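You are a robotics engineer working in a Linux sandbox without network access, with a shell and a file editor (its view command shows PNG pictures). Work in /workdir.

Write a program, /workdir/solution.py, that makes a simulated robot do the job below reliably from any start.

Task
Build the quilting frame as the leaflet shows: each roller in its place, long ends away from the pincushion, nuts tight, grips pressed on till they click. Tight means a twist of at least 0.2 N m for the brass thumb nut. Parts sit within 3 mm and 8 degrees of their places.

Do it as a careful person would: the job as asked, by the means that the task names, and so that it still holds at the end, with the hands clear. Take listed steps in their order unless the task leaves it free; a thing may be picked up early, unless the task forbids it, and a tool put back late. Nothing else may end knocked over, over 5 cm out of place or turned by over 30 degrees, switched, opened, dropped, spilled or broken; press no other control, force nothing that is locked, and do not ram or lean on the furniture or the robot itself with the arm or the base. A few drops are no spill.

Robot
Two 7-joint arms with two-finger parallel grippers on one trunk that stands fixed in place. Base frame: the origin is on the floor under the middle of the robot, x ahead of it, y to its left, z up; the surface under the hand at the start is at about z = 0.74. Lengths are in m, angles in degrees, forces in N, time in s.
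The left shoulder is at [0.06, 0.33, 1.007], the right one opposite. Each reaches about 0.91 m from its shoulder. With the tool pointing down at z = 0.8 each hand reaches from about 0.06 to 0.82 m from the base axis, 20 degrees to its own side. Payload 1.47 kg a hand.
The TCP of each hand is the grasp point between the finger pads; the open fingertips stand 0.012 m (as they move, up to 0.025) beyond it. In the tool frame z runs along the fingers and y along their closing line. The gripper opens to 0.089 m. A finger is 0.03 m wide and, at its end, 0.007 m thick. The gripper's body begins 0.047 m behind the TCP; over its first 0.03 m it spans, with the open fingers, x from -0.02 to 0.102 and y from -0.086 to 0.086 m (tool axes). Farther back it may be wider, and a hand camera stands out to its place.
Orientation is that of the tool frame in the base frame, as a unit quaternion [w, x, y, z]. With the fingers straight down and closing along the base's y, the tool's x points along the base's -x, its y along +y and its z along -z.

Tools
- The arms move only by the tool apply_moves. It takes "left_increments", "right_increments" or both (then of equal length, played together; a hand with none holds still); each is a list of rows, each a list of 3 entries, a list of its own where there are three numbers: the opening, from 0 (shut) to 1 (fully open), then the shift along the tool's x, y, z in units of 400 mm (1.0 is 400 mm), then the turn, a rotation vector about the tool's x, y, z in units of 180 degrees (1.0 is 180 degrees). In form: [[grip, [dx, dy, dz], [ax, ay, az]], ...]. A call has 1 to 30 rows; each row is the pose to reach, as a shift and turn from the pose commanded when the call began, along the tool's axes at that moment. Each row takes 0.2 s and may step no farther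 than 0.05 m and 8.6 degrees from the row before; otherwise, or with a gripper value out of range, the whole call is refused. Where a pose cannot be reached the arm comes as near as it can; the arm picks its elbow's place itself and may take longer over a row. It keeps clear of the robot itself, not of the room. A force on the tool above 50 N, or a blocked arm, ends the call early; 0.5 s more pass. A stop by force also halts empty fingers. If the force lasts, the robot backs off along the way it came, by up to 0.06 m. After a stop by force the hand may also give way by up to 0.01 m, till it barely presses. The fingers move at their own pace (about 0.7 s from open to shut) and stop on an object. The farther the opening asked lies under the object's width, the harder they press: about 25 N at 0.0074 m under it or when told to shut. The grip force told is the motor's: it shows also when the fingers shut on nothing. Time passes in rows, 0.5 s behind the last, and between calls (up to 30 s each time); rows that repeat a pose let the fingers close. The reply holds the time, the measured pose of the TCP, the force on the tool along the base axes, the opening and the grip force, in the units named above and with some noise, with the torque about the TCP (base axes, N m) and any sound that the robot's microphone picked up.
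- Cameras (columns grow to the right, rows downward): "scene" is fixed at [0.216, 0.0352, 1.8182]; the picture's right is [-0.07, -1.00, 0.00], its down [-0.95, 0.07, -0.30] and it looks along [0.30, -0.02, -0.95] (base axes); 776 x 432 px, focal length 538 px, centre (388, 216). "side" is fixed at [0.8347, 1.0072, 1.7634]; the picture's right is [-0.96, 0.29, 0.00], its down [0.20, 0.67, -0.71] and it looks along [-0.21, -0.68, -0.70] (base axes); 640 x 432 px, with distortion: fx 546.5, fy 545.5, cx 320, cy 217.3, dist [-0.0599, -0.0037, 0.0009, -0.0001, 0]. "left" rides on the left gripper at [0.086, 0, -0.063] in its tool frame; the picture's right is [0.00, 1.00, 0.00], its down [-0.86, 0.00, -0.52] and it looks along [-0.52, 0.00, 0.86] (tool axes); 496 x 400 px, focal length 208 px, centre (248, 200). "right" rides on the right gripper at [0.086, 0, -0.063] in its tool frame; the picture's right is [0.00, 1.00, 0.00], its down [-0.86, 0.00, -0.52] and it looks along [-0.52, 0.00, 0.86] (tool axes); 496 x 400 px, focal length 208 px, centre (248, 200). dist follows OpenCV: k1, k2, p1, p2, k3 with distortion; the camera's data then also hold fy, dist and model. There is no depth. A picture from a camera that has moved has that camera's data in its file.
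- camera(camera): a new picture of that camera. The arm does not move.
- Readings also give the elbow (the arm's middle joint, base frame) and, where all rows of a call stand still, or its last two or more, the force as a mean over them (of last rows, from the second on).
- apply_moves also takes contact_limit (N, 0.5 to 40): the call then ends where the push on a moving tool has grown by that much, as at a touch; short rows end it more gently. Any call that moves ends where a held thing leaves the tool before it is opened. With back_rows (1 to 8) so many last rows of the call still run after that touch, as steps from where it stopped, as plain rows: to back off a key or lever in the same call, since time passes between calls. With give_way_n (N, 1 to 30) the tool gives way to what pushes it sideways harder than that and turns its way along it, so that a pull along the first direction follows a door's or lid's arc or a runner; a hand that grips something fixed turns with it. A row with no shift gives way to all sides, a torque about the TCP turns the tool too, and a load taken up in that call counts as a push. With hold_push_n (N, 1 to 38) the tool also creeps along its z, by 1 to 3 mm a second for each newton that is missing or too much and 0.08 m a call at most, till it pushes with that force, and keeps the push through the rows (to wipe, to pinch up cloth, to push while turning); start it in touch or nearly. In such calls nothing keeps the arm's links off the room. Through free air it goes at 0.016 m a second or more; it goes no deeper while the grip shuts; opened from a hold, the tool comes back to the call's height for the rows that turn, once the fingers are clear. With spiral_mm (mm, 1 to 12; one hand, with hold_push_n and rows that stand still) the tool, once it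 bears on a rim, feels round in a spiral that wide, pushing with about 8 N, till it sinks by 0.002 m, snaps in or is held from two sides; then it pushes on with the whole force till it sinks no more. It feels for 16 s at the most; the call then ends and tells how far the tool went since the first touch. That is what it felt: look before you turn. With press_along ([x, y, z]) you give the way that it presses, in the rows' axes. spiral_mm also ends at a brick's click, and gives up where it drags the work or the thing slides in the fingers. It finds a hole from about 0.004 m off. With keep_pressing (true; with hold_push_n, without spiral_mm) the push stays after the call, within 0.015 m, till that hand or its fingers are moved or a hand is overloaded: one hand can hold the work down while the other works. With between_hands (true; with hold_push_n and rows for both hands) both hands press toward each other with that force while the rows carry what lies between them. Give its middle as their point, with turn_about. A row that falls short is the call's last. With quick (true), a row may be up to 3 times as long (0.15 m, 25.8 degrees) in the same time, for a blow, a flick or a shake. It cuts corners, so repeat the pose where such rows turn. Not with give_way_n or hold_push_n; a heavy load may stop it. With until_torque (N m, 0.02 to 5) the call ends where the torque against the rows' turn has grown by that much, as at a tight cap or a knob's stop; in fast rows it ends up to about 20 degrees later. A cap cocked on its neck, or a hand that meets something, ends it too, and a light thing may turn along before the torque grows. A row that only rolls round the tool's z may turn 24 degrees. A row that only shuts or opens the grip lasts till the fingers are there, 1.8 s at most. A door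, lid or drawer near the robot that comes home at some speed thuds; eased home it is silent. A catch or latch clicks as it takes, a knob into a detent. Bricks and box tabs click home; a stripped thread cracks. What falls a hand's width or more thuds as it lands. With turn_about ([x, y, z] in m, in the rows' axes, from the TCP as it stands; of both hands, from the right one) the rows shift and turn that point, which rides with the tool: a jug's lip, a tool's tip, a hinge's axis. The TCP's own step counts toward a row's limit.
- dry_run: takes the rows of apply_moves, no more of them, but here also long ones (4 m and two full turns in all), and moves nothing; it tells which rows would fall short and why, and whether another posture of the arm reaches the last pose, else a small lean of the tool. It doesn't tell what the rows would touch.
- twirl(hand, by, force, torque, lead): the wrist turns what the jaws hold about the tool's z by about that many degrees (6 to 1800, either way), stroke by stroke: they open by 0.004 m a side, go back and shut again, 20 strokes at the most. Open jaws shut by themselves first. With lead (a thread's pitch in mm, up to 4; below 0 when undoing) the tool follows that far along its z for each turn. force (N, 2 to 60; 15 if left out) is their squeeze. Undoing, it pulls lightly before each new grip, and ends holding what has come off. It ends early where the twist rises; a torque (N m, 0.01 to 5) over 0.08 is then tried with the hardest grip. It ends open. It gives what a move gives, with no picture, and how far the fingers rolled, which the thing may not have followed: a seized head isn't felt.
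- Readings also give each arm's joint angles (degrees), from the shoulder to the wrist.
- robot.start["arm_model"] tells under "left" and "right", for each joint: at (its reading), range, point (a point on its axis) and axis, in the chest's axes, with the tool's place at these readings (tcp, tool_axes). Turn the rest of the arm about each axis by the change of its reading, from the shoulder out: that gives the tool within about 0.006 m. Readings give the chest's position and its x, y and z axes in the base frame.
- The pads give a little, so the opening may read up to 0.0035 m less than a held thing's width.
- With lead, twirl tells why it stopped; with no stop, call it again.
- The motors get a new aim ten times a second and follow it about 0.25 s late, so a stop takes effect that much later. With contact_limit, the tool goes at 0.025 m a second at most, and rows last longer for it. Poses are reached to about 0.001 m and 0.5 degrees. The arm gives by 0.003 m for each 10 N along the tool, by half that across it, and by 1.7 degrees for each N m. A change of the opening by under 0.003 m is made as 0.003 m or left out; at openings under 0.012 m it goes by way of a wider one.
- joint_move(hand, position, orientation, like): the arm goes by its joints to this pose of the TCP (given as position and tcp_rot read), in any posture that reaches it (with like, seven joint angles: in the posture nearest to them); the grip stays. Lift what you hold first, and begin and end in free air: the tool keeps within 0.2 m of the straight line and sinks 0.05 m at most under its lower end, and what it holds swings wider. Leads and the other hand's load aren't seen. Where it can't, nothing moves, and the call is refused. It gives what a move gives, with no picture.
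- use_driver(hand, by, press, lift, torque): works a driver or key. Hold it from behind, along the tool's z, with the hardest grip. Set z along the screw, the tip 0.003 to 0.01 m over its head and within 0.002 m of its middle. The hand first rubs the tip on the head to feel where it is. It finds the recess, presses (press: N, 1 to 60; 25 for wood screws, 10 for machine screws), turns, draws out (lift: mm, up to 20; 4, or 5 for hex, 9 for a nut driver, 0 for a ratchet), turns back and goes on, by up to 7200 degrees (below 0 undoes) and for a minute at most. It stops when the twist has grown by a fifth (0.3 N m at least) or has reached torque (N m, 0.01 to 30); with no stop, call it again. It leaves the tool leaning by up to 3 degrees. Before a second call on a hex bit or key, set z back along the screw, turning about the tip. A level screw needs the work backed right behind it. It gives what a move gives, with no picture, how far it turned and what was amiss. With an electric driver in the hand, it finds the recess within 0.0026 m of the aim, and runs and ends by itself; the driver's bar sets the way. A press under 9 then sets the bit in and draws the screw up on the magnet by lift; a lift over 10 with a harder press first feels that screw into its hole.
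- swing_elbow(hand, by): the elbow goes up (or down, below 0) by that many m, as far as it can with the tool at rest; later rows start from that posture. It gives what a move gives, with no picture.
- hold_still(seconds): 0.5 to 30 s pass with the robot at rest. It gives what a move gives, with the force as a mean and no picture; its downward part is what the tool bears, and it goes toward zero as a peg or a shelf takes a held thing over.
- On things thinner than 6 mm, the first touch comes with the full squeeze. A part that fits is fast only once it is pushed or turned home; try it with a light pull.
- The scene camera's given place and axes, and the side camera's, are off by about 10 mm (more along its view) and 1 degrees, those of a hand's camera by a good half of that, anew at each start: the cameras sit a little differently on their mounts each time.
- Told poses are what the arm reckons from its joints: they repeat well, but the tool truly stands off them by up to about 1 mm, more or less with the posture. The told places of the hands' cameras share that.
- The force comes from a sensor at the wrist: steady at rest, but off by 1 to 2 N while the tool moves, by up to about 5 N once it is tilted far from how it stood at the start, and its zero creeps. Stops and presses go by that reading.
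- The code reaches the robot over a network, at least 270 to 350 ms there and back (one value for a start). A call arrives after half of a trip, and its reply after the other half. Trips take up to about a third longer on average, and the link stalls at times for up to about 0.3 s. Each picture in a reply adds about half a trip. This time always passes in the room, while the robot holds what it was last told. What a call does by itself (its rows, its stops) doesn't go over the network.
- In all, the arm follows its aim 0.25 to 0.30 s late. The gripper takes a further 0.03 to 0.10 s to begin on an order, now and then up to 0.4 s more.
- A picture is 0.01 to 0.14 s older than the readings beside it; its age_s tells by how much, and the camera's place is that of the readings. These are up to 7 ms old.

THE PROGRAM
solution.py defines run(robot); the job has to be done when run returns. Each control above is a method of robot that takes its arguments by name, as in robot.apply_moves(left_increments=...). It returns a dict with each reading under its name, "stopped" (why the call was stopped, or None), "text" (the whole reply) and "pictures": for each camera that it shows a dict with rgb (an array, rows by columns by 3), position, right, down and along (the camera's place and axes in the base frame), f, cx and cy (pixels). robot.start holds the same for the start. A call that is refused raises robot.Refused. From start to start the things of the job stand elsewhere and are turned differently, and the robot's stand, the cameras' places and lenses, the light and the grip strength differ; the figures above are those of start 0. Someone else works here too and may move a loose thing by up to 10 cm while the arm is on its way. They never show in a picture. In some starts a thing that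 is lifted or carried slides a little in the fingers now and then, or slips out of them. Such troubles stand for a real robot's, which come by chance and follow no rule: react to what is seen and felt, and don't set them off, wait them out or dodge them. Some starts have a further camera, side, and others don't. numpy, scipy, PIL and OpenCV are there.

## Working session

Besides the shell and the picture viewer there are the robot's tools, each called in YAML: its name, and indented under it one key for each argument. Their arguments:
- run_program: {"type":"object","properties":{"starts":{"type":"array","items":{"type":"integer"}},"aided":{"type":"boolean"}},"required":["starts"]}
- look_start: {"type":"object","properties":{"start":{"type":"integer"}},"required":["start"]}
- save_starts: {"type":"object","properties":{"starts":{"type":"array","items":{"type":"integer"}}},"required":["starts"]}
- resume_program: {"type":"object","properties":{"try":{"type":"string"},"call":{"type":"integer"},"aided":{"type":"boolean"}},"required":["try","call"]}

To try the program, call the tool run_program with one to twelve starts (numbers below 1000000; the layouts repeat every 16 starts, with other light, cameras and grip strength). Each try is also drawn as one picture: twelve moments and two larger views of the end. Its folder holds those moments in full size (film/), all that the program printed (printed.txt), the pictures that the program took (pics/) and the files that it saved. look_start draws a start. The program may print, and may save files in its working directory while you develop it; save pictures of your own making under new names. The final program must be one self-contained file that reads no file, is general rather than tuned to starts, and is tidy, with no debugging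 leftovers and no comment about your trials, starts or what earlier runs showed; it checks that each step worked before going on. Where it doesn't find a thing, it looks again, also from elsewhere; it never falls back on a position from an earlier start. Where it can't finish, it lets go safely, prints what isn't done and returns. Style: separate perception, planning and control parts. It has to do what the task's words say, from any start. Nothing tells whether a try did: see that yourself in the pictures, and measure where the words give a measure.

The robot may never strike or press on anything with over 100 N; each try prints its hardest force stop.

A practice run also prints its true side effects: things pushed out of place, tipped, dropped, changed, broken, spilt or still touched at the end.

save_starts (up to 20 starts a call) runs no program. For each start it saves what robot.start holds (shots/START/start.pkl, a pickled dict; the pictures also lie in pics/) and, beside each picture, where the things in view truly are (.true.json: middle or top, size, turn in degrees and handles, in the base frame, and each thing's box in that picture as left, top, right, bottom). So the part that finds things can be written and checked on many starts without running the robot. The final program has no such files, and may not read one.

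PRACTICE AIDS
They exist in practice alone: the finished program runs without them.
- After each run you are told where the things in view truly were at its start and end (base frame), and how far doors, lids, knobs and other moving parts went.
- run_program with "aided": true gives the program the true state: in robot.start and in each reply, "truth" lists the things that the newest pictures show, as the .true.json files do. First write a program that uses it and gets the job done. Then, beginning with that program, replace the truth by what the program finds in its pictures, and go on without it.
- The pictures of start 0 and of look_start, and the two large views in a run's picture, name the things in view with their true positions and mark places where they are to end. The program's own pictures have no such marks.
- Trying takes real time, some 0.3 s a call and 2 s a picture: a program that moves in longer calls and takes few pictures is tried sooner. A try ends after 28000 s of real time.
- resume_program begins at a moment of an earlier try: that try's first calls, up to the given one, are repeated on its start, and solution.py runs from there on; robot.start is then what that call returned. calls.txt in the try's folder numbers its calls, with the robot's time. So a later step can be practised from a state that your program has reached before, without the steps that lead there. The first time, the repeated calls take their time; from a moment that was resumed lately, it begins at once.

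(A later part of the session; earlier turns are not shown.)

```bash
cd /workdir; cat src/3_perception.py; sed -n 1,230p src/4_detection.py
```

```text
# ======================================================================================
# Perception
# ======================================================================================

class View:
    """A picture of a hand camera, with the true place of that camera on its hand."""

    def __init__(self, picture, mount, opening, side=None):
        axes = np.c_[picture["right"], picture["down"], picture["along"]]
        told = make_pose(picture["position"], Rotation.from_matrix(axes).as_matrix())
        self.tool = told @ inverse(TOLD_MOUNT)
        self.focal = picture["f"]
        self.centre = np.array([picture["cx"], picture["cy"]]) - 0.5
        self.rgb = np.asarray(picture["rgb"], np.float32)
        self.smooth = cv2.GaussianBlur(self.rgb, (0, 0), 0.6)
        self.opening, self.side = opening, side
        self.pose = self.tool @ mount
        self.eye = self.pose[:3, 3]
        self.fingers = self.silhouette(finger_solids(opening) + [HOUSING], self.tool)

    def in_camera(self, points):
        return (points - self.eye) @ self.pose[:3, :3]

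    def project(self, points):
        p = self.in_camera(points)
        return self.centre + self.focal * p[..., :2] / np.maximum(p[..., 2:], 0.005)

    def rays(self, pixels):
        p = (np.asarray(pixels, float) - self.centre) / self.focal
        return np.concatenate([p, np.ones_like(p[..., :1])], -1) @ self.pose[:3, :3].T

    def on_level(self, pixels, z):
        """Where the rays of pixels meet the level plane at a height."""
        rays = self.rays(pixels)
        return self.eye + rays * (z - self.eye[2]) / np.minimum(rays[..., 2:], -0.05)

    def on_mat_level(self):
        """For every pixel the point that it shows if that lies as high as the mat."""
        return np.float32(self.on_level(np.moveaxis(np.mgrid[:self.rgb.shape[0], :self.rgb.shape[1]][::-1], 0, -1), MAT))

    def inside(self, pixels, border=2):
        return np.all((pixels > border) & (pixels < np.array(self.rgb.shape[1::-1]) - 1 - border), -1)

    def silhouette(self, solids, pose):
        mask = np.zeros(self.rgb.shape[:2], np.uint8)
        for solid in solids:
            pixels = np.clip(self.project(carry(pose, solid.corners)), -3000, 3000)
            cv2.fillConvexPoly(mask, cv2.convexHull(np.round(pixels * 8).astype(np.int32)), 1, shift=3)
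        return mask.astype(bool)

    def clear_of_hand(self, points, skin=-0.0008):
        """Whether each point lies in the picture and is not hidden by the fingers."""
        to_tool = inverse(self.tool)
        eye, local = carry(to_tool, self.eye), carry(to_tool, points)
        clear = self.inside(self.project(points), 3) & (self.in_camera(points)[:, 2] > 0.02)
        for solid in finger_solids(self.opening) + [HOUSING]:
            clear &= ~solid.hides(eye, local, skin)
        return clear

    def normals(self, points, tangents):
        """The pixels of edge points and the directions across the edges there."""
        pixels = self.project(points)
        along = unit(self.project(points + 1e-4 * tangents) - pixels)
        return pixels, np.stack([-along[..., 1], along[..., 0]], -1)

    def find_edges(self, pixels, normals, reach):
        """For each pixel the offset along its normal to the best edge, and that edge's contrast."""
        steps = np.arange(-reach - 1.5, reach + 1.6, 0.5)
        profile = 0
        for aside in (-0.8, 0, 0.8):
            at = (pixels + aside * normals[:, ::-1] * (1, -1))[:, None] + normals[:, None] * steps[:, None]
            at = at.astype(np.float32)
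            profile = profile + cv2.remap(self.smooth, at[..., 0], at[..., 1], cv2.INTER_CUBIC, borderMode=cv2.BORDER_REPLICATE) / 3
        contrast = np.linalg.norm(profile[:, 4:] - profile[:, :-4], axis=2) / np.sqrt(3)
        before, here, after, steps = contrast[:, :-2], contrast[:, 1:-1], contrast[:, 2:], steps[3:-3]
        merit = ((here >= before) & (here > after)) * np.sqrt(here) * np.exp(-0.5 * (steps / reach) ** 2)
        rows, best = np.arange(len(pixels)), merit.argmax(1)
        a, b, c = before[rows, best], here[rows, best], after[rows, best]
        offsets = steps[best] + 0.25 * np.clip((c - a) / np.maximum(2 * b - a - c, 1e-6), -1, 1)
        return offsets, np.where(merit[rows, best] > 0, b, 0)


MIN_CONTRAST = 5.0


def edge_rows(view, points, pixels, normals, about):
    """How each edge point moves across its edge in the picture when its body shifts and turns."""
    depth = view.in_camera(points)[:, 2:]
    slope = (view.focal * normals @ view.pose[:3, :2].T - ((pixels - view.centre) * normals).sum(1, keepdims=True) * view.pose[:3, 2]) / depth
    return np.c_[slope, np.cross(points - about, slope)]


def robust_step(rows, offsets, weights, information, pull, scale):
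    """The shift and turn that best explain the edges' offsets, with a prior and outliers set aside."""
    step = np.zeros(6)
    for softness in (3 * scale, 1.5 * scale, scale, scale):
        w = weights / (1 + ((offsets - rows @ step) / softness) ** 2) ** 2
        normal = (rows.T * w) @ rows + information
        step = np.linalg.solve(normal, (rows.T * w) @ offsets + information @ pull)
    return step


def apply_step(pose, step, about):
    return shifted(turned(pose, cv2.Rodrigues(step[3:])[0], about), step[:3])


def visible_edges(view, shape, pose, others=()):
    points, tangents = shape.outline(carry(inverse(pose), view.eye))
    points, tangents = carry(pose, points), tangents @ pose[:3, :3].T
    seen = view.clear_of_hand(points)
    for other, other_pose in others:
        to_other = inverse(other_pose)
        seen &= ~other.hides(carry(to_other, view.eye), carry(to_other, points), -0.0005)
    return points[seen], tangents[seen]


@dataclass
class Fit:
    pose: np.ndarray
    support: float  # the share of the visible outline that lies on edges in the pictures
    count: int  # how many outline points were visible


def fit_shape(views, shape, pose, spread, reaches=(6, 3, 2, 1.5), axes=np.eye(3), others=(), prior=None):
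    """Moves a shape till its outline lies on the pictures' edges.

    spread tells how far off the prior pose may be, along the given axes (m) and about them (degrees).
    others are (shape, pose) pairs that may hide it.
    """
    prior = pose if prior is None else prior
    middle = shape.middle()
    frame = np.kron(np.eye(2), axes)
    information = frame @ np.diag(np.r_[spread[:3], np.radians(spread[3:])] ** -2.0) @ frame.T
    support, count = 0.0, 0
    for reach in reaches:
        about, found = carry(pose, middle), []
        for view in views:
            points, tangents = visible_edges(view, shape, pose, others)
            if len(points):
                pixels, normals = view.normals(points, tangents)
                found.append((edge_rows(view, points, pixels, normals, about), *view.find_edges(pixels, normals, reach)))
        if not found:
            return Fit(pose, 0.0, 0)
        rows, offsets, contrast = (np.concatenate(column) for column in zip(*found))
        pull = np.r_[carry(prior, middle) - about, np.radians(turn_vector(prior[:3, :3] @ pose[:3, :3].T))]
        weights = (contrast > MIN_CONTRAST) * np.minimum(contrast / 20, 1)
        step = robust_step(rows, offsets, weights, information, pull, max(0.7, reach / 2.5))
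        pose = apply_step(pose, step, about)
        on_edge = (np.abs(offsets - rows @ step) < 0.9) * np.clip(contrast / MIN_CONTRAST - 0.8, 0, 1)
        support, count = float(on_edge.mean()), len(rows)
    return Fit(pose, support, count)


def calibrate_mount(pictures):
    """Finds how a camera sits on its hand from the outline of the open fingers in a few pictures."""
    brightest = np.max([np.asarray(p["rgb"]) for p in pictures], axis=0)
    mean = np.mean([np.asarray(p["rgb"], np.float32) for p in pictures], axis=0)
    view = View(dict(pictures[0], rgb=mean), TOLD_MOUNT, FULL_OPENING)
    view.pose, view.eye = TOLD_MOUNT, TOLD_MOUNT[:3, 3]
    lines = [(np.multiply(a, (1e-3, s * 1e-3, 1e-3)), np.multiply(b, (1e-3, s * 1e-3, 1e-3)))[::s] for a, b in FINGER_LINES for s in (1, -1)]
    spread = [np.linspace(a, b, max(3, int(norm(b - a) / 0.0008))) for a, b in lines]
    points = np.concatenate(spread)
    tangents = np.concatenate([np.tile(unit(p[-1] - p[0]), (len(p), 1)) for p in spread])

    dark = cv2.GaussianBlur((brightest.max(2) < 75).astype(np.float32), (0, 0), 1.5)
    shifts = np.array(list(itertools.product(np.arange(-0.020, 0.0201, 0.002), repeat=3)))
    pixels, normals = view.normals(points[::4] + shifts[:, None], tangents[::4])
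    sides = [cv2.remap(dark, *np.float32(pixels + 3 * s * normals).transpose(2, 0, 1), cv2.INTER_LINEAR) for s in (1, -1)]
    hand = make_pose(shifts[(sides[0] - sides[1]).mean(1).argmax()])

    information = np.diag(np.r_[[0.01] * 3, np.radians([1.0] * 3)] ** -2.0)
    for reach in (6, 5, 4, 3, 2, 2):
        moved = carry(hand, points)
        pixels, normals = view.normals(moved, tangents @ hand[:3, :3].T)
        offsets, contrast = view.find_edges(pixels, normals, reach)
        rows = edge_rows(view, moved, pixels, normals, view.eye)
        pull = np.r_[view.eye - carry(hand, view.eye), -np.radians(turn_vector(hand[:3, :3]))]
        weights = 10 * view.inside(pixels) * np.clip(contrast / 20 - 0.5, 0, 1)
        step = robust_step(rows, offsets, weights, information, pull, reach / 4)
        hand = apply_step(hand, step, view.eye)
    return inverse(hand) @ TOLD_MOUNT


def mat_grey(view, region):
    """The colour of the mat: the middle of the nearly neutral pixels in a region of the picture."""
    pixels = view.smooth[region & ~view.fingers]
    tint = np.abs(np.diff(np.log(pixels + 4), axis=1))
    pixels = pixels[(tint[:, 0] < 0.17) & (tint[:, 1] < 0.2) & (pixels[:, 1] > 45)]
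    return np.median(pixels, axis=0) if len(pixels) > 300 else np.full(3, 120.0)


def colour_classes(view, grey):
    """For each colour how much of it each pixel has. Colours are taken relative to the mat's grey."""
    levels = np.log((view.smooth + 4) / (grey + 4))
    red, yellow, light = levels[..., 0] - levels[..., 1], levels[..., 1] - levels[..., 2], levels[..., 1]
    neutral = (np.abs(red) < 0.11) & (np.abs(yellow) < 0.15)
    brass = (yellow > 0.6) & (red < 0.55) & (yellow > 1.7 * np.abs(red))
    classes = {
        "grey": neutral & (light > -0.8) & (light < 0.4),
        "white": neutral * np.clip((light - 0.05) / 0.3, 0, 1.5),
        "black": (np.abs(red) < 0.14) * (np.abs(yellow) < 0.2) * np.clip((-light - 0.1) / 0.6, 0, 2),
        "beech": (red > 0.08) & (yellow > red) & ~brass,
        "walnut": (red > 0.11) & (red < 0.55) & (yellow < red) & (yellow > 0.1 * red) & (light < 0.15),
        "brass": brass | (view.smooth[..., 1] > 243),
        "red": (red > 0.45) & (yellow < 0.4 * red),
        "green": (red < -0.15) & (yellow > 0.13),
        "blue": (red < -0.08) & (yellow < -0.18),
    }
    return {name: np.float32(amount) for name, amount in classes.items()}


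def disc(radius):
    return cv2.getStructuringElement(cv2.MORPH_ELLIPSE, (2 * radius + 1,) * 2)


def grown(mask, pixels):
    return cv2.dilate(np.uint8(mask), disc(pixels)).astype(bool)


class Grid:
    """Square cells over a rectangle of the table, x down the rows and y along them."""

    def __init__(self, low, high, cell):
        self.low, self.cell = np.array(low[:2], float), cell
        self.size = np.ceil((np.array(high[:2]) - self.low) / cell).astype(int) + 1

    def points(self, z):
        xy = self.low + self.cell * np.moveaxis(np.mgrid[:self.size[0], :self.size[1]], 0, -1)
        return np.concatenate([xy, np.full(xy.shape[:2] + (1,), z)], -1)

    def cells(self, points):
        index = np.clip(np.rint((points[..., :2] - self.low) / self.cell).astype(int), 0, self.size - 1)
        return index[..., 0], index[..., 1]

    def paint(self, image, corners, value):
        at = (corners[:, 1::-1] - self.low[::-1]) / self.cell
        cv2.fillConvexPoly(image, cv2.convexHull(np.round(at * 8).astype(np.int32)), value, shift=3)

    def footprint(self, solids, pose):
        mask = np.zeros(self.size, np.uint8)
        for solid in solids:
            self.paint(mask, carry(pose, solid.corners), 1)
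        return mask.astype(bool)


def level_map(grid, z, sights):
    """Lays sights on a level plane: +1 speaks for their colour, -1 against it."""
    points, total, weight = grid.points(z), 0, 0
    for sight in sights:
        at = np.float32(np.clip(sight.view.project(points), -9, 9999))
        seen = cv2.remap(np.float32(sight.usable), at, None, cv2.INTER_NEAREST) / ((points - sight.view.eye) ** 2).sum(-1) ** 2
        total, weight = total + seen * (2 * cv2.remap(sight.amount, at, None, cv2.INTER_LINEAR) - 1), weight + seen
    return np.float32(total / np.maximum(weight, 1e-6))


def footprint_peaks(grid, evidence, solids, yaws, rim, count, least):
    """The places and turns at which a footprint has the most evidence inside and the least round it."""
    radius = grid.cell * np.ceil((max(np.linalg.norm(s.corners[:, :2], axis=1).max() for s in solids) + rim) / grid.cell)
    patch, scores = Grid((-radius, -radius), (radius - 1e-9, radius - 1e-9), grid.cell), []
    for yaw in yaws:
        inner = patch.footprint(solids, make_pose(ORIGIN, turn(Z, yaw)))
        outer = grown(inner, round(rim / grid.cell)) & ~inner
        scores.append(cv2.filter2D(evidence, -1, np.float32(inner / inner.sum() - outer / outer.sum()) / 2, borderType=cv2.BORDER_CONSTANT))
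    best, best_yaw, peaks = np.max(scores, axis=0), np.argmax(scores, axis=0), []
    while len(peaks) < count and best.max() > least:
        cell = np.unravel_index(best.argmax(), best.shape)
        peaks.append((grid.low + grid.cell * np.array(cell), yaws[best_yaw[cell]], float(best[cell])))
        best[grown(grid.footprint(solids, make_pose((*peaks[-1][0], 0), turn(Z, peaks[-1][1]))), 2)] = -9
    return peaks


def edge_strength(view):
    """For each pixel how surely an edge runs through it."""
    slopes = np.stack([cv2.Sobel(view.smooth, cv2.CV_32F, *order) for order in ((1, 0), (0, 1))], -1)
    return np.float32(np.clip(np.sqrt((slopes ** 2).sum((-1, -2))) / 50, 0, 1))


def outline_peaks(grid, evidence, outline, yaws, allowed, count):
    """The allowed places, and the turns, at which the points of an outline have the most evidence."""
    radius = grid.cell * np.ceil(np.linalg.norm(outline[:, :2], axis=1).max() / grid.cell)
    patch, scores = Grid((-radius, -radius), (radius - 1e-9, radius - 1e-9), grid.cell), []
    for yaw in yaws:
        kernel = np.zeros(patch.size, np.float32)
        np.add.at(kernel, patch.cells(outline @ turn(Z, yaw).T), 1 / len(outline))
        scores.append(cv2.filter2D(evidence, -1, kernel, borderType=cv2.BORDER_CONSTANT))
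    best, best_yaw = np.where(allowed, np.max(scores, axis=0), -9), np.argmax(scores, axis=0)
    for _ in range(count):
        cell = np.unravel_index(best.argmax(), best.shape)
        yield grid.low + grid.cell * np.array(cell), yaws[best_yaw[cell]]
        cv2.circle(best, (int(cell[1]), int(cell[0])), round(0.012 / grid.cell), -9, -1)


class Sight:
    """How much of one colour each pixel of a view has, and which pixels can be trusted."""

    def __init__(self, view, amount, usable):
        self.view, self.amount, self.usable = view, amount, usable

    def match(self, solids, pose, search=0.0):
        """How much more of the colour lies inside a silhouette than round it, less if much of it is hidden.

        The silhouette is shifted by up to `search` metres; the best shift is told in pixels.
        """
        scale = self.view.focal / max(0.05, self.view.in_camera(pose[:3, 3])[2])
        rim, slack = max(2, round(0.004 * scale)), round(search * scale)
        mask = self.view.silhouette(solids, pose)
        x, y, w, h = cv2.boundingRect(np.uint8(mask))
        if w * h < 25:
            return 0.0, np.zeros(2)
        inner = np.pad(mask[y:y + h, x:x + w], rim)
        outer = grown(inner, rim) & ~inner
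        pad = rim + slack
        corner = np.float32([[1, 0, pad - x], [0, 1, pad - y]])
        usable, amount = (cv2.warpAffine(np.float32(image), corner, (w + 2 * pad, h + 2 * pad)) for image in (self.usable, self.amount))
        seen_in, seen_out, sum_in, sum_out = (cv2.matchTemplate(image, np.float32(region), cv2.TM_CCORR)
                                              for image in (usable, usable * amount) for region in (inner, outer))
        scores = np.minimum(1, sum_in / (seen_in + 5) - sum_out / (seen_out + 5)) * np.minimum(1, 1.5 * seen_in / inner.sum())
        scores -= 0.03 * (np.mgrid[-slack:slack + 1, -slack:slack + 1] ** 2).sum(0) / max(1, slack) ** 2
        return float(scores.max()), np.array(np.unravel_index(scores.argmax(), scores.shape))[::-1] - slack


@dataclass(eq=False)
class Part:
    kind: Kind
    pose: np.ndarray
    score: float = 0.0

    def middle(self):
        return carry(self.pose, self.kind.middle)


ON_A_LEVEL = np.array([0.010, 0.010, 0.0005, 0.3, 0.3, 10])
ASKEW = np.array([0.010, 0.010, 0.003, 7, 7, 10])
PROPPED = np.array([0.010, 0.010, 0.010, 10, 7, 10])
STILL_THERE, FOUND, SURE = 0.5, 0.55, 0.78  # means of silhouette match and edge support


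class Scene:
    """What is known of the mat, the frame, the rollers' rack and the loose parts."""

    def __init__(self):
        self.mat = self.base = self.rack = None
        self.filled = []  # the seats that have their parts
        self.loose = []
        self.misses = []  # the tool's poses in tries to take something that failed
        self.last_seen = None  # where a part was before it went missing

    def frame(self):
        """The base with everything that has been put on it."""
        shape = Shape().include(BASE, np.eye(4))
        for seat in self.filled:
            shape.include(seat.kind.shape, seat.pose)
        return shape

    def fixtures(self):
        return [(self.frame(), self.base)] + ([] if self.rack is None else [(RACK, self.rack)])

    def over_mat(self, points, border=0.0):
        return np.all(np.abs(carry(inverse(self.mat), points)[..., :2]) < MAT_HALF + border, -1)

    def over_table(self, points, border=0.0):
        """The table ends a little in front of the mat, and the leaflet stands behind it."""
        local = carry(inverse(self.mat), points)
        return (local[..., 0] > -MAT_HALF[0] - 0.04 - border) & np.all(np.abs(local[..., :2]) < MAT_HALF + (0.1, 0.2), -1)

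    def ground(self, points, border=0.0):
        """The height of the table, the mat or the board under each point."""
        over_board = np.all(np.abs(carry(inverse(self.base), points)[..., :2]) < BOARD_HALF + border, -1)
        return np.where(over_board, MAT + BOARD, np.where(self.over_mat(points, border), MAT, TABLE))

    def colours(self, view):
        if not hasattr(view, "colours"):
            points = view.on_mat_level
            region = np.all(np.abs(points[..., :2] - (0.55, 0)) < (0.18, 0.5), -1) if self.mat is None else self.over_mat(points)
            view.colours = colour_classes(view, mat_grey(view, region))
        return view.colours

    def find_mat(self, views):
        shape = Shape(0.005).block(*MAT_HALF, MAT - TABLE)
        grid = Grid((0.15, -0.7), (1.05, 0.8), 0.005)
        evidence = level_map(grid, MAT, [Sight(v, self.colours(v)["grey"], ~v.fingers) for v in views])
        evidence = cv2.morphologyEx(evidence, cv2.MORPH_CLOSE, np.ones((3, 11)))
        peaks = footprint_peaks(grid, evidence, shape.solids, range(-9, 10, 3), 0.025, 1, 0.2)
        for xy, yaw, _ in peaks:
            shape.edges = shape.edges[shape.edges[:, 0, 2] > MAT - TABLE - 1e-6]
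            self.mat = fit_shape(views, shape, make_pose((*xy, TABLE), turn(Z, yaw)), ON_A_LEVEL, (6, 4, 3)).pose
        return bool(peaks)

    def grid(self, cell):
        return Grid(self.mat[:2, 3] - MAT_HALF - (0.08, 0.2), self.mat[:2, 3] + MAT_HALF + (0.1, 0.2), cell)

    def find_base(self, views):
        """Finds the board as the place where the mat does not show, and its way round by the studs and the ring."""
        grid, frame = self.grid(0.005), self.frame()
        sights = [Sight(v, 1 - self.colours(v)["grey"], ~v.fingers & self.over_mat(v.on_mat_level, -0.003)) for v in views]
        peaks = footprint_peaks(grid, level_map(grid, MAT + BOARD / 2, sights), BASE.solids[:1], range(0, 180, 4), 0.02, 2, 0.2)
        fits = [fit_shape(views, frame, make_pose((*xy, MAT), turn(Z, yaw + half)), ON_A_LEVEL, (10, 6, 4, 3, 2))
                for xy, yaw, _ in peaks for half in (0, 180)]
        best = max(fits, key=lambda fit: fit.support, default=None)
        if best is None or best.support < 0.35:
            return False
        self.base = best.pose
        return True

    def covered(self, view, parts):
        """The pixels that show the hand, what stands on the board, or one of some parts."""
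        covered = view.fingers | view.silhouette(self.frame().solids[1:] + [RING], self.base)
        for part in parts:
            covered |= view.silhouette(part.kind.shape.solids, part.pose)
        return covered
```

```bash
cd /workdir; sed -n 231,440p src/4_detection.py; cat src/5_kinematics.py
```

```text
    def sight(self, view, kind, others):
        """A view's evidence for a kind of part, less the hand, the other things and backgrounds of its colour."""
        covered, points, amount = self.covered(view, others), view.on_mat_level, self.colours(view)[kind.colour]
        alike = np.zeros_like(covered)
        if kind.colour in ("black", "white", "walnut"):
            alike = ~self.over_table(points, -0.003)
        if kind.colour == "beech":
            alike = ~self.over_mat(points, -0.003) | grown(view.silhouette(BASE.solids[:1], self.base), 1)
            if self.rack is not None:
                alike |= view.silhouette(RACK.solids, self.rack)
        return Sight(view, amount, ~covered & ~(alike & (amount > 0.3)))

    def forget_moved(self, view, held=None):
        """Strikes off the loose parts that a view should show and does not."""
        things = self.loose + ([Part(held.kind, view.tool @ held.pose)] if held else [])
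        silhouettes = {part: view.silhouette(part.kind.shape.solids, part.pose) for part in things}
        cover, sights = np.sum(list(silhouettes.values()), axis=0), {}
        for part in list(self.loose):
            solids = part.kind.shape.solids[part.kind.coloured]
            if norm(view.eye - part.middle()) > 0.36 or not view.clear_of_hand(carry(part.pose, solids[0].corners)).all():
                continue
            if part.kind not in sights:
                sights[part.kind] = self.sight(view, part.kind, [])
            sight = Sight(view, sights[part.kind].amount, sights[part.kind].usable & (cover == silhouettes[part]))
            if sight.usable[silhouettes[part]].mean() > 0.7 and sight.match(solids, part.pose, 0.004)[0] < 0.3:
                self.loose.remove(part)

    def track_frame(self, view, hiding=()):
        """Follows the frame, which slides a little as it is worked on. Tells whether it was seen."""
        frame, spread = self.frame(), np.array([0.008, 0.008, 0.0002, 0.05, 0.05, 3])
        fit = fit_shape([view], frame, self.base, spread, (5, 3, 2, 1.5), others=hiding)
        if fit.support < 0.6:
            starts = [shifted(self.base, turn(Z, angle) @ X * 0.009) for angle in range(0, 360, 60)]
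            fit = max([fit] + [fit_shape([view], frame, start, spread, (7, 4, 3, 2, 1.5), others=hiding) for start in starts], key=lambda f: f.support)
        if fit.support < 0.4 or fit.count < 60:
            return False
        self.base = make_pose((*fit.pose[:2, 3], MAT), turn(Z, heading(fit.pose[:3, 0])))
        return True

    def locate(self, view, seat, hiding):
        """The pose of a seat, by its landmark."""
        spread = np.array([0.0015, 0.0015, 0.0001, 0.02, 0.02, 0.5])
        axes = np.eye(3)
        if seat.kind is GRIPS:
            spread, axes = np.array([0.001, 0.0015, 0.0005, 0.02, 0.02, 0.02]), self.base[:3, :3]
        fit = fit_shape([view], seat.landmark, self.base, spread, (2.5, 2, 1.5, 1.5), axes, hiding)
        return (fit.pose if fit.support > 0.4 and fit.count > 8 else self.base) @ seat.pose

    def height_over_seat(self, view, seat):
        """How far short of its seat a part is, or None if it is not there."""
        pose = self.base @ seat.pose
        spread = np.array([0.001, 0.001, 0.004, 0.5, 1.5, 0.5])
        if seat.kind is NUTS:  # it may sit cocked on the start of the thread
            spread = np.array([0.0015, 0.0015, 0.004, 6, 6, 0.5])
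        fits = [fit_shape([view], seat.kind.shape, shifted(pose, rise * pose[:3, 2]), spread, (3, 2, 1.5, 1.5), pose[:3, :3], self.fixtures())
                for rise in (0, 0.006, 0.012)]
        best = max(fits, key=lambda fit: fit.support)
        if best.support > 0.4 and best.count > 15:
            return carry(inverse(pose), best.pose[:3, 3])[2]
        if seat.kind is NUTS and self.sight(view, NUTS, []).match(NUTS.shape.solids, shifted(pose, NUT_START * Z), 0.004)[0] > 0.5:
            return NUT_START
        return None

    def missing(self, kind):
        return kind.count - sum(thing.kind.upright is kind for thing in self.filled + self.loose)

    def add_part(self, part, least):
        """Takes up a part that shows well enough and is not one that is known already."""
        new = part and part.score > least and all(norm(part.middle() - other.middle()) > 0.015 for other in self.loose)
        self.loose += [part] if new else []
        return new

    def find_parts(self, views, kinds=KINDS):
        """Looks for the parts that are not accounted for."""
        grid = self.grid(0.003)
        for kind in kinds:
            if self.missing(kind) <= 0:
                continue
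            solids = kind.shape.solids[kind.coloured]
            z = MAT + kind.rests[0].lift + kind.middle[2] - kind.shape.corners()[:, 2].min()
            evidence = level_map(grid, z, [self.sight(view, kind, self.loose) for view in views])
            yaws = range(0, 180, 4) if kind.long else [0]
            for xy, yaw, _ in footprint_peaks(grid, evidence, solids, yaws, 0.008, self.missing(kind) + 3, 0.2):
                point = np.array([*xy, z])
                for chosen in best_views(views, carry(make_pose(point - kind.middle, turn(Z, yaw)), solids[0].corners)):
                    if self.missing(kind) <= 0 or self.add_part(Examination(self, chosen, kind, point, self.loose).best(yaw), FOUND):
                        break
            rollers = [part for part in self.loose if part.kind in ROLLERS]
            if self.rack is None and len(rollers) == 3:
                self.rack = make_pose(np.mean([part.middle() for part in rollers], axis=0), rollers[0].pose[:3, :3])

    def find_by_outline(self, view, kind):
        """Looks for a long part by its edges: on the table or the board its colour does not set it off."""
        centre, found = view.on_level(view.centre, MAT), []
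        grid, colour = Grid(centre - 0.25, centre + 0.25, 0.002), self.colours(view)[kind.colour] * ~self.covered(view, self.loose)
        edges = Sight(view, edge_strength(view) * grown(colour, 2), ~grown(view.fingers, 3))
        for rest, ground in itertools.product(kind.rests[:2], (TABLE, MAT + BOARD)):
            lying = fallen_over(kind, rest.roll)
            points = lying.shape.edges[:, 0]
            top = points[points[:, 2] > points[:, 2].max() - 1e-6]
            allowed = (np.abs(self.ground(grid.points(0)) - ground) < 0.01) & self.over_table(grid.points(0))
            for xy, yaw in outline_peaks(grid, level_map(grid, ground + top[0, 2], [edges]), top, np.arange(0, rest.period, 3), allowed, 3):
                guess = Part(lying, make_pose((*xy, ground), turn(Z, yaw)))
                part = Examination(self, [view], kind, guess.middle(), self.loose).confirm(guess)
                if part and colour[view.silhouette(lying.shape.solids, part.pose)].mean() > 0.7:
                    found.append(replace(part, score=part.score - rest.handicap))
        self.add_part(max(found, key=lambda part: part.score, default=None), 0.6)


class Examination:
    """Compares some views with the ways in which a kind of part may lie near a point."""

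    def __init__(self, scene, views, kind, point, others):
        self.scene, self.views, self.kind, self.point = scene, views, kind, point
        self.sights = [scene.sight(view, kind, others) for view in views]
        near = [part for part in others if norm(part.middle() - point) < 0.06 + 0.1 * (kind.long + part.kind.long)]
        self.hiding = scene.fixtures() + [(part.kind.shape, part.pose) for part in near]

    def settled(self, kind, rest, yaw, point):
        """The pose in which a part rests with its middle on the first view's ray through a point."""
        eye, rotation = self.views[0].eye, turn(Z, yaw) @ rest.rotation
        offsets = (np.r_[kind.shape.corners(), kind.shape.edges[::3, 0]] - kind.middle) @ rotation.T
        for _ in range(2):
            z = (self.scene.ground(point + offsets, -0.004) - offsets[:, 2]).max() + rest.lift
            point = eye + (point - eye) * (z - eye[2]) / (point[2] - eye[2])
        return make_pose(point - rotation @ kind.middle, rotation)

    def guess(self, rest, yaw):
        """The part at a pose where its silhouette covers its colour, scored by how well it does."""
        view, kind = self.views[0], fallen_over(self.kind, rest.roll)
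        solids, pose = kind.shape.solids[kind.coloured], self.settled(kind, rest, yaw, self.point)
        score, shift = self.sights[0].match(solids, pose, 0.012)
        middle = carry(pose, kind.middle)
        pose = self.settled(kind, rest, yaw, view.on_level(view.project(middle) + shift, middle[2]))
        return Part(kind, pose, np.mean([score] + [sight.match(solids, pose, 0.002)[0] for sight in self.sights[1:]]))

    def fitted(self, part, spread, handicap=0.0, least_match=0.0):
        """The part moved onto the pictures' edges, with its score; None if too little of it shows."""
        kind = part.kind
        fit = fit_shape(self.views, kind.shape, part.pose, spread, (4, 3, 2, 1.5, 1.5), others=self.hiding)
        match = np.mean([sight.match(kind.shape.solids[kind.coloured], fit.pose)[0] for sight in self.sights])
        return Part(kind, fit.pose, (fit.support + max(match, least_match)) / 2 - handicap) if fit.count > 15 else None

    def confirm(self, part):
        """A part, fitted from where it is thought to lie. Its edges will do if a shadow spoils its colour."""
        level = np.abs(part.pose[2, :3]).max() > np.cos(np.radians(1.5))
        return self.fitted(part, ON_A_LEVEL if level else ASKEW, 0.02, 0.55)

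    def as_resting(self, rest, guess):
        """A guess, fitted; None if what is seen rules that way of lying out."""
        kind = guess.kind
        uneven = not rest.lift and np.ptp(self.scene.ground(carry(guess.pose, kind.shape.solids[0].corners))) > 0
        if guess.score < 0.25 or (rest.at_step and not uneven):
            return None
        spread = PROPPED if rest.propped else ASKEW if uneven and (kind.long or rest.period) else ON_A_LEVEL
        part = self.fitted(guess, spread, rest.handicap)
        if part and rest.mark and fit_shape(self.views, rest.mark, part.pose, ON_A_LEVEL / 10, (2, 1.5)).support < 0.7:
            return None
        return None if part and rest.at_step and angle_between(part.pose[:3, 2], Z) < 13 else part

    def likeliest(self, rests, yaw, count):
        """Fits of so many of the best guesses for some ways of lying."""
        step = 180 if self.kind.long else 22.5
        guesses = [(rest, self.guess(rest, yaw + angle)) for rest in rests for angle in np.arange(0, max(1, rest.period), step)]
        guesses.sort(key=lambda guess: -guess[1].score)
        return list(filter(None, (self.as_resting(*guess) for guess in guesses[:count])))

    def best(self, yaw, known=None):
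        """The part as it fits the pictures best, or None."""
        found = [part for rest in self.kind.rests for part in self.likeliest([rest], yaw, 3)]
        if known:
            found += filter(None, [self.confirm(known)])
        if self.kind.long and found and max(part.score for part in found) < SURE:
            found += self.likeliest(propped_rests(self.kind), yaw, 6)
        return max(found, key=lambda part: part.score, default=None)


def best_views(views, points):
    """For each camera its one or two nearest views that show some points, the camera with the nearest first."""
    shown = sorted(((norm(v.eye - points.mean(0)) / share ** 2, k) for k, v in enumerate(views)
                    if (share := v.clear_of_hand(points).mean()) > 0.5))
    by_camera = {}
    for _, k in shown:
        by_camera.setdefault(views[k].side, []).append(views[k])
    return [chosen[:2] for chosen in by_camera.values()]


def held_pose(view, held):
    """The pose of a held part in the tool's frame. It may have slid or turned between the pads."""
    shape, pose, axes = held.kind.shape, view.tool @ held.pose, view.tool[:3, :3]
    firm = fit_shape([view], shape, pose, np.array([0.0015, 0.0004, 0.0004, 0.3, 1.5 if held.kind.long else 0.6, 0.3]), (3, 2, 1.5, 1.5), axes)
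    best = firm
    if firm.support < 0.7:
        bite = carry(view.tool, (tip_length(held.kind.width) - held.kind.depth) * Z)
        for ahead, out, angle in itertools.product((0, -0.005, 0.005), (0, 0.005), (0, -12, 12)):
            start = shifted(turned(pose, turn(axes[:, 1], angle), bite), axes @ (ahead, 0, out))
            slid = fit_shape([view], shape, start, np.array([0.004, 0.0004, 0.003, 0.3, 6, 0.3]), (6, 4, 2.5, 1.5, 1.5), axes)
            if slid.support > max(best.support, firm.support + 0.1):
                best = slid
    return inverse(view.tool) @ best.pose


def locate_nut(views, guess, height_spread):
    """The foot of a nut that sits on its stud."""
    fit = fit_shape(views, NUTS.shape, make_pose(guess), np.array([0.003, 0.003, height_spread, 0.1, 0.1, 0.1]), (5, 3, 2, 1.5, 1.5))
    return fit.pose[:3, 3] if fit.support > 0.4 else guess


# ======================================================================================
# Planning
# ======================================================================================

def spin_y(a):
    c, s, o = np.cos(a), np.sin(a), np.zeros_like(a)
    return np.moveaxis(np.array([[c, o, s], [o, o + 1, o], [-s, o, c]]), (0, 1), (-2, -1))


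def spin_z(a):
    c, s, o = np.cos(a), np.sin(a), np.zeros_like(a)
    return np.moveaxis(np.array([[c, -s, o], [s, c, o], [o, o, o + 1]]), (0, 1), (-2, -1))


def tilt_of(tool):
    """How far the fingers lean from straight down; above 0 the camera rises."""
    return float(np.degrees(np.arctan2(tool[2, 0], -tool[2, 2])))


def tool_rotation(toward, tilt=0):
    """Fingers down, the camera on the side of a heading, and the fingers leaning that way by tilt."""
    return turn(Z, toward) @ turn(Y, -tilt) @ np.diag([1.0, -1, -1])


class Kinematics:
    """One arm: its joints turn about z, y, z, y, z, y, z of an arm that stands straight up."""

    def __init__(self, start, side):
        model = start["arm_model"][side]
        self.outward = 1 if side == "left" else -1
        self.limits = np.array(model["range"])
        points, axes = np.array(model["point"] + [model["tcp"]]), unit(model["axis"])
        tool = np.array(model["tool_axes"]).T
        for k, reading in enumerate(model["at"]):
            back = turn(axes[k], -reading)
            points[k:], axes[k:], tool = (points[k:] - points[k]) @ back.T + points[k], axes[k:] @ back.T, back @ tool
        self.signs = np.round(axes[:, 1] + axes[:, 2])
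        self.shoulder = points[0] + start["chest position"]
        self.upper, self.fore, self.hand = (points[[3, 5, 7]] - points[[0, 3, 5]]) * (1, 0, 1)
        self.flange = np.round(tool)

    def _frames(self, joints):
        q = np.moveaxis(np.radians(joints) * self.signs, -1, 0)
        upper = spin_z(q[0]) @ spin_y(q[1]) @ spin_z(q[2])
        fore = upper @ spin_y(q[3])
        hand = fore @ spin_z(q[4]) @ spin_y(q[5])
        elbow = self.shoulder + upper @ self.upper
        return elbow, fore, elbow + fore @ self.fore, hand, spin_z(q[6])

    def forward(self, joints):
        _, _, wrist, hand, roll = self._frames(joints)
        return make_pose(wrist + hand @ self.hand, hand @ roll @ self.flange)

    def spheres(self, joints):
        """Centres and radii of balls that cover the arm from the shoulder out; the last two are the hand."""
        elbow, fore, wrist, hand, _ = self._frames(joints)
        side, along, tcp = self.outward * fore[..., 1], fore[..., 2], wrist + hand @ self.hand
        centres = [(self.shoulder + elbow) / 2, elbow, elbow + 0.075 * side, wrist - 0.24 * along + 0.05 * side,
                   wrist - 0.13 * along, wrist + 0.04 * hand[..., 1], wrist - 0.04 * hand[..., 1],
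                   wrist + hand @ (self.hand * X), tcp - 0.15 * hand[..., 2], tcp - 0.06 * hand[..., 2]]
        return np.stack(centres, -2), np.array([0.070, 0.065, 0.055, 0.055, 0.055, 0.052, 0.052, 0.055, 0.075, 0.100])

    def postures(self, pose, margin=5):
        """Joint angles that reach a pose, for steps of the last joint."""
        roll = np.radians(np.arange(-170.0, 170.1, 2))
        hand = pose[:3, :3] @ self.flange.T @ spin_z(-roll)
        span = pose[:3, 3] - hand @ self.hand - self.shoulder
        a, b = norm(self.upper), norm(self.fore)
        bend = ((span ** 2).sum(1) - a * a - b * b) / (2 * a * b)
        ok = np.abs(bend) < np.cos(np.radians(14))
        roll, hand, span = roll[ok], hand[ok], span[ok]
        elbow = np.arccos(bend[ok]) + np.arctan2(*self.upper[::2]) - np.arctan2(*self.fore[::2])
        in_fore = spin_y(-elbow) @ self.upper + self.fore
        line = unit(span)
        cos_b, sin_b = unit(in_fore)[:, 2:], np.abs(unit(in_fore)[:, :1])
        skew = (hand[..., 1] * line).sum(1, keepdims=True)
        first = unit(hand[..., 1] - skew * line)
        cos_s = -cos_b * skew / np.maximum(sin_b * np.sqrt(np.maximum(1 - skew ** 2, 0)), 1e-9)
        sin_s = np.sqrt(np.maximum(1 - cos_s ** 2, 0))
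        found = []
        for side in (1, -1):
            z = cos_b * line + sin_b * (cos_s * first + side * sin_s * np.cross(line, first))
            x = (span - in_fore[:, 2:] * z) / in_fore[:, :1]
            fore = np.stack([x, np.cross(z, x), z], -1)
            u, w = fore @ spin_y(-elbow), fore.transpose(0, 2, 1) @ hand
            for s in (1, -1):
                q = [np.arctan2(s * u[:, 1, 2], s * u[:, 0, 2]), s * np.arccos(np.clip(u[:, 2, 2], -1, 1)),
                     np.arctan2(s * u[:, 2, 1], -s * u[:, 2, 0]), elbow,
                     np.arctan2(-w[:, 0, 1], w[:, 1, 1]), np.arctan2(-w[:, 2, 0], w[:, 2, 2]), roll]
                found.append(np.degrees(q).T[np.abs(cos_s[:, 0]) < 1] * self.signs)
        found = np.concatenate(found)
        return found[np.all((found > self.limits[:, 0] + margin) & (found < self.limits[:, 1] - margin), 1)]
```

```bash
cd /workdir; sed -n 1,270p src/6_planning.py
```

```text
MARGINS = np.array([0.001, 0.003, 0.006, 0.012])  # gaps between the hand and other things
MARGIN_COSTS = np.array([0, 5.0, 1.5, 0.4])
TRAVEL_HEIGHT = MAT + STUD_TOP + 0.027
EASY_POSTURE, POSTURE_SCALE = np.array([20, 0, 0, 100, 0, 60, 0]), np.array([70, 80, 70, 200, 70, 200, 250])
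IMPOSSIBLE = 1e3
STROKE_OPENING, HANDOVER_OPENING, HANDOVER_STAND_OFF = 0.035, 0.050, 0.15
LONGEST_STROKE = 168
FINGER_TAPER = 0.5  # how fast a finger's bulk grows from its tip


@functools.lru_cache(maxsize=32)
def hand_points(opening):
    """Points on the surface of the hand. All but the fingers' ends are given some extra room."""
    fingers = finger_solids(opening)
    bulk = [Solid(s.centre - s.half - 0.002, s.centre + s.half + 0.002, s.axis) for s in fingers[4:] + list(PALM_SOLIDS)]
    backs = [(x, side * (opening / 2 + 0.007 + FINGER_TAPER * up), tip_length(opening) - up)
             for x in np.linspace(-0.016, 0.016, 9) for side in (1, -1) for up in np.arange(0.002, 0.045, 0.003)]
    return np.float32(np.concatenate([s.skin(0.004) for s in fingers[:4]] + [s.skin(0.007) for s in bulk] + [backs]))


@functools.lru_cache(maxsize=None)
def part_points(kind):
    return np.concatenate([solid.skin(0.008) for solid in kind.shape.solids])


def easy_postures(arm, pose):
    """The postures for a pose, with costs for being near a joint's limit, stretched out, unusual or refused before."""
    joints = arm.kinematics.postures(pose, 7)
    spare = np.minimum(arm.kinematics.limits[:, 1] - joints, joints - arm.kinematics.limits[:, 0])
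    cost = (np.maximum(0, 30 - spare) ** 2).sum(1) / 200 + np.maximum(0, 52 - joints[:, 3]) ** 2 / 100
    for refused in arm.refused:
        cost += 12 * (np.abs(joints - refused).max(1) < 30)
    return joints, cost + (((joints - EASY_POSTURE) / POSTURE_SCALE) ** 2).sum(1)


def first_posture(arm, pose):
    """A posture for a pose while the room is unknown: on its way the arm swings out no farther than it has to."""
    joints, cost = easy_postures(arm, pose)
    plain = np.abs(joints[:, [0, 4]]).max(1) < 75
    centres, radii = arm.kinematics.spheres(np.linspace(arm.joints, joints[plain], 9))
    rightmost = (radii - centres[..., 1]).max(-1)
    outward = np.maximum(0, rightmost.max(0) - np.maximum(rightmost[0], 0.46)) + np.maximum(0, rightmost[-1] - 0.45) / 20
    sinking = np.maximum(0, min(arm.pose[2, 3], pose[2, 3]) - centres[:, :, -1, 2].min(0))
    return joints[plain][np.argmin(cost[plain] + 2000 * (outward + sinking))]


def terraces(solid, pose):
    """Heights, with the outlines of flat layers up to them, that together cover a solid from above."""
    points = carry(pose, solid.corners)
    top = points[:, 2].max()
    if solid.axis is None or abs(pose[2, solid.axis]) > 0.05:
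        return [(top, points)]
    levels = top - solid.half[solid.across[0]] * np.array([2.1, 0.7, 0.4, 0.2, 0])
    return [(high, points[points[:, 2] > low - 0.002]) for low, high in zip(levels, levels[1:])]


class Room:
    """What the hands and the arms have to keep clear of. Grips on the frame leave room for each other by design."""

    def __init__(self, scene, *without):
        self.scene, self.grid = scene, scene.grid(0.0015)
        things = [(BASE, scene.base)] + ([] if scene.rack is None else [(RACK, scene.rack)])
        things += [(part.kind.shape, part.pose) for part in scene.loose if part not in without]
        things += [(seat.kind.shape, scene.base @ seat.pose) for seat in scene.filled if seat not in without and seat.kind is not GRIPS]
        layers = [layer for shape, pose in things for solid in shape.solids for layer in terraces(solid, pose)]
        tops = np.zeros(self.grid.size, np.float32)
        for height, points in sorted(layers + terraces(RING, scene.base), key=lambda layer: layer[0]):
            self.grid.paint(tops, points, height)
        ground = np.float32(scene.ground(self.grid.points(0), 0.006) + 0.0015)
        self.heights = np.stack([np.maximum(ground, cv2.dilate(tops, disc(round(m / self.grid.cell))) + m / 2) for m in MARGINS], -1)

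    def free_space(self, points):
        """The distance from the leaflet, which leans back behind the mat, and from the wall to the mat's right."""
        x, y, z = np.moveaxis(carry(inverse(self.scene.mat), points), -1, 0)
        leaflet = np.maximum(0.9 * (MAT_HALF[0] + 0.005 + 0.45 * z - x), np.abs(y) - 0.33)
        return np.minimum(leaflet, y + MAT_HALF[1] + 0.2)

    def lifts(self, poses, points):
        """For each pose and each margin, by how much the points have to be raised to keep that margin."""
        lifts = []
        for pose in poses:
            placed = points @ np.float32(pose[:3, :3].T) + np.float32(pose[:3, 3])
            low = placed[placed[:, 2] < max(TRAVEL_HEIGHT + 0.03, placed[:, 2].min() + 0.01)]
            lift = (self.heights[self.grid.cells(low)] - low[:, 2:]).max(0)
            lifts.append(np.where(self.free_space(placed[::7]).min() < MARGINS, IMPOSSIBLE, lift))
        return np.array(lifts)

    def squeeze(self, poses, opening):
        """For each pose how far the hand has to be raised to touch nothing, and a cost for how narrow it then is."""
        lifts = self.lifts(poses, hand_points(opening))
        raised = np.maximum(lifts[:, 0], 0)
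        return raised, (lifts > raised[:, None] + MARGINS / 2 + 1e-4) @ MARGIN_COSTS

    def arm_gaps(self, arm, joints, other_joints):
        """How near each posture comes to the room, the things on the table, the shoulders' columns and the other arm."""
        centres, radii = arm.kinematics.spheres(joints)
        links, link_radii = centres[..., :-2, :], radii[:-2]
        beside_frame = np.abs(carry(inverse(self.scene.base), links)[..., :2]) - BOARD_HALF
        frame = np.maximum(beside_frame.max(-1), links[..., 2] - MAT - STUD_TOP)
        room = np.minimum(np.minimum(self.free_space(links), frame), links[..., 2] - MAT - LEG) - link_radii
        from_shoulders = centres[..., 4:, None, :] - np.array([arm.kinematics.shoulder, arm.other.kinematics.shoulder])
        from_shoulders[..., 2] = np.maximum(from_shoulders[..., 2], 0)
        column = np.linalg.norm(from_shoulders, axis=-1).min(-1) - radii[4:] - 0.085
        others, other_radii = arm.other.kinematics.spheres(other_joints)
        apart = np.linalg.norm(centres[..., None, :] - others, axis=-1) - radii[:, None] - other_radii
        return np.minimum(np.minimum(room.min(-1), column.min(-1)), apart.min((-1, -2)))

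    def posture(self, arm, pose, near=None, pull=90.0):
        """The cost and the joint angles of the best posture for a pose."""
        joints, cost = easy_postures(arm, pose)
        if not len(joints):
            return IMPOSSIBLE, None
        if near is not None:
            cost += (((joints - near) / pull) ** 2).sum(1)
        likely = np.argsort(cost)[:120:2]
        gaps = self.arm_gaps(arm, joints[likely], arm.other.joints if arm.other.engaged else arm.other.home)
        cost = cost[likely] + 60 * np.maximum(0, 0.04 - gaps) + IMPOSSIBLE * (gaps < 0.005)
        return cost.min(), joints[likely[cost.argmin()]]

    def clear_way(self, arm, start, end):
        """Whether the arm, its hand and its load keep clear while the joints go straight to other angles."""
        way = np.linspace(start, end, 3 + int(np.abs(end - start).max() / 6))
        points = np.float32(np.r_[hand_points(FULL_OPENING)[::5], arm.load_points()])
        lifts = self.lifts([arm.kinematics.forward(joints) for joints in way], points)[:, 2]
        gaps = self.arm_gaps(arm, way, arm.other.joints)
        return lifts[1:-1].max() < max(-0.012, lifts[0]) and gaps[1:].min() > min(0, gaps[0] - 0.005)

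    def vias(self, arm, end):
        """Postures above and nearer to the robot than the straight way to another one."""
        first, last, vias = arm.kinematics.forward(arm.joints), arm.kinematics.forward(end), []
        for rise, back, share in itertools.product((0.06, 0.13), (0.03, 0.11), (0.5, 0.2, 0.8, 0, 1)):
            joints = arm.joints + share * (end - arm.joints)
            pose = arm.kinematics.forward(joints)
            pose[:3, 3] = between(first, last, share)[:3, 3] + rise * Z - back * X
            cost, via = self.posture(arm, pose, joints, 30)
            vias += [via] * bool(cost < IMPOSSIBLE)
        return vias + [arm.home]

    def route(self, arm, end):
        """The fewest postures that lead to another one through free air, or None."""
        if self.clear_way(arm, arm.joints, end):
            return [end]
        ways, unreached = [[arm.joints]], dict(enumerate(self.vias(arm, end)))
        for way in ways:
            for k in [k for k, via in unreached.items() if self.clear_way(arm, way[-1], via)]:
                ways.append(way + [unreached.pop(k)])
                if self.clear_way(arm, ways[-1][-1], end):
                    return ways[-1][1:] + [end]
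        return None


def equivalents(kind, pose):
    """The poses in which a part looks the same and its y axis is about level."""
    x, _, z = pose[:3, :3].T
    if kind in ROLLERS:
        across = unit(np.cross(Z, x))
        return [make_pose(pose[:3, 3], np.c_[x, across, np.cross(x, across)])]
    if kind.fallen:
        return [pose]
    if not kind.long and abs(z[2]) < np.cos(np.radians(10)):
        across = unit(np.cross(Z, z))
        pose = make_pose(pose[:3, 3], np.c_[np.cross(across, z), across, z])
    step = 180 if kind.long or abs(z[2]) < np.cos(np.radians(10)) else 15
    poses = [pose @ make_pose(ORIGIN, turn(Z, spin)) for spin in range(0, 360, step)]
    if kind in (LEGS, BARS):
        poses += [p @ turned(np.eye(4), turn(Y, 180), kind.middle) for p in poses]
        poses = [p for p in poses if p[2, 2] > -0.5]
    return [p for p in poses if abs(p[2, 1]) < 0.5]


def biting(kind, pose, tilt, toward, along):
    """The tool's pose with the part between the pads, so far along it, and the fingers leaning by tilt from straight down."""
    square = pose @ make_pose((along, 0, kind.bite), tool_rotation(toward))
    tool = square @ make_pose(ORIGIN, turn(Y, tilt - tilt_of(square)))
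    return tool @ make_pose((0.008 * np.clip(tilt / 25, -1, 1), 0, kind.depth - tip_length(kind.width)))


def travel_pose(tool, load=()):
    """The pose straight above at which the hand and its load pass over everything."""
    lowest = carry(tool, np.r_[hand_points(FULL_OPENING)[::5], np.reshape(load, (-1, 3))])[:, 2].min()
    return shifted(tool, (TRAVEL_HEIGHT - min(lowest, tool[2, 3] + 0.024 * tool[2, 2])) * Z)


def plan_lift(room, tool, load, opening):
    """Poses that take a load up. Where there is room they first take it away from the table's edge."""
    above, mat = travel_pose(tool, load), room.scene.mat
    inward = max(0, 0.06 - MAT_HALF[0] - carry(inverse(mat) @ tool, load.mean(0))[0]) * mat[:3, 0]
    points = np.float32(np.r_[hand_points(opening), load])
    for height in np.arange(0.02, above[2, 3] - tool[2, 3], 0.02) if norm(inward) > 0.01 else ():
        way = [shifted(tool, height * Z), shifted(tool, (height + 0.01) * Z + inward), shifted(above, inward)]
        if room.lifts([between(*way[:2], share) for share in np.linspace(0, 1, 10)], points)[:, -1].max() < 0:
            return way
    return [above]


@dataclass
class Visit:
    """A pose for the tool, and the posture in which to come down to it."""
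    tool: np.ndarray
    cost: float
    opening: float
    hold: np.ndarray  # the part's pose in the tool's frame
    raised: float = 0.0
    above: np.ndarray = None
    joints: np.ndarray = None
    onward: "Visit" = None  # at a handover, the other hand's visit


@dataclass
class Goal:
    """Where a part is to be put: a seat on the frame, or a free spot on the mat."""
    pose: np.ndarray
    drop: float = 0.003
    seat: Seat = None


def seat_goal(scene, seat):
    return Goal(scene.base @ seat.pose, seat.drop, seat)


@dataclass
class Transfer:
    """How an arm takes a part and puts it at a goal. The cost includes a move that has to follow."""
    arm: object
    part: Part
    goal: Goal
    pick: Visit
    place: Visit
    cost: float


def reachable(room, arm, kind, visits, bound=IMPOSSIBLE, keep=None):
    """The cheapest of some visits once the arm's postures count too. With keep, straying from that pose costs."""
    def price(visit):
        return visit.cost + (0 if keep is None else np.dot(gap(keep, visit.tool), (150, 1 / 6)))

    best = None
    for visit in sorted(visits, key=price):
        cost = price(visit)
        if cost + 0.3 >= bound:
            break
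        low_cost, low = room.posture(arm, visit.tool, None if keep is None else arm.joints, 40)
        if cost + low_cost < bound:
            above = travel_pose(visit.tool, carry(visit.hold, part_points(kind)))
            high_cost, joints = room.posture(arm, above, low, 40)
            if cost + max(low_cost, high_cost) < bound:
                bound = cost + max(low_cost, high_cost)
                best = replace(visit, cost=bound, above=above, joints=joints)
    return best


def possible_picks(room, part):
    """Ways to take a part, grouped by how they hold it."""
    kind, groups = part.kind, {}
    tilts = (-15, 0, 10, 20, 30, 40) if kind.long else (-24, -19, -14, 0, 10, 20, 30, 40, 55, 70)
    alongs = (0, 0.02, -0.02, 0.04, -0.04, 0.07, -0.07) if kind.long else (0,)
    options = list(itertools.product(equivalents(kind, part.pose), tilts, (0, 180) if kind in ROLLERS or kind.fallen else (0,), alongs))
    tools = [biting(kind, *option) for option in options]
    for spare, spare_cost in ((0.016, 0), (0.008, 2)) if options else ():
        for (frame, tilt, _, along), tool, raised, narrow in zip(options, tools, *room.squeeze(tools, kind.width + spare)):
            tool = shifted(tool, raised * Z)
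            hold = inverse(tool) @ frame
            bite = carry(hold, (along, 0, kind.bite))
            if abs(bite[0]) < 0.0115 and bite[2] < tip_length(kind.width) - 0.0008:
                missed = sum(distance < 0.012 and angle < 20 for distance, angle in (gap(tool, miss) for miss in room.scene.misses))
                cost = narrow + spare_cost + 400 * raised + (tilt / 28) ** 2 + 70 * abs(along) + 6 * missed
                key = along, *np.round(hold[:3, 0 if kind in ROLLERS else 2] * 8), *np.round(hold[:3, 0] * kind.long)
                groups.setdefault(key, []).append(Visit(tool, cost, kind.width + spare, hold, raised))
```

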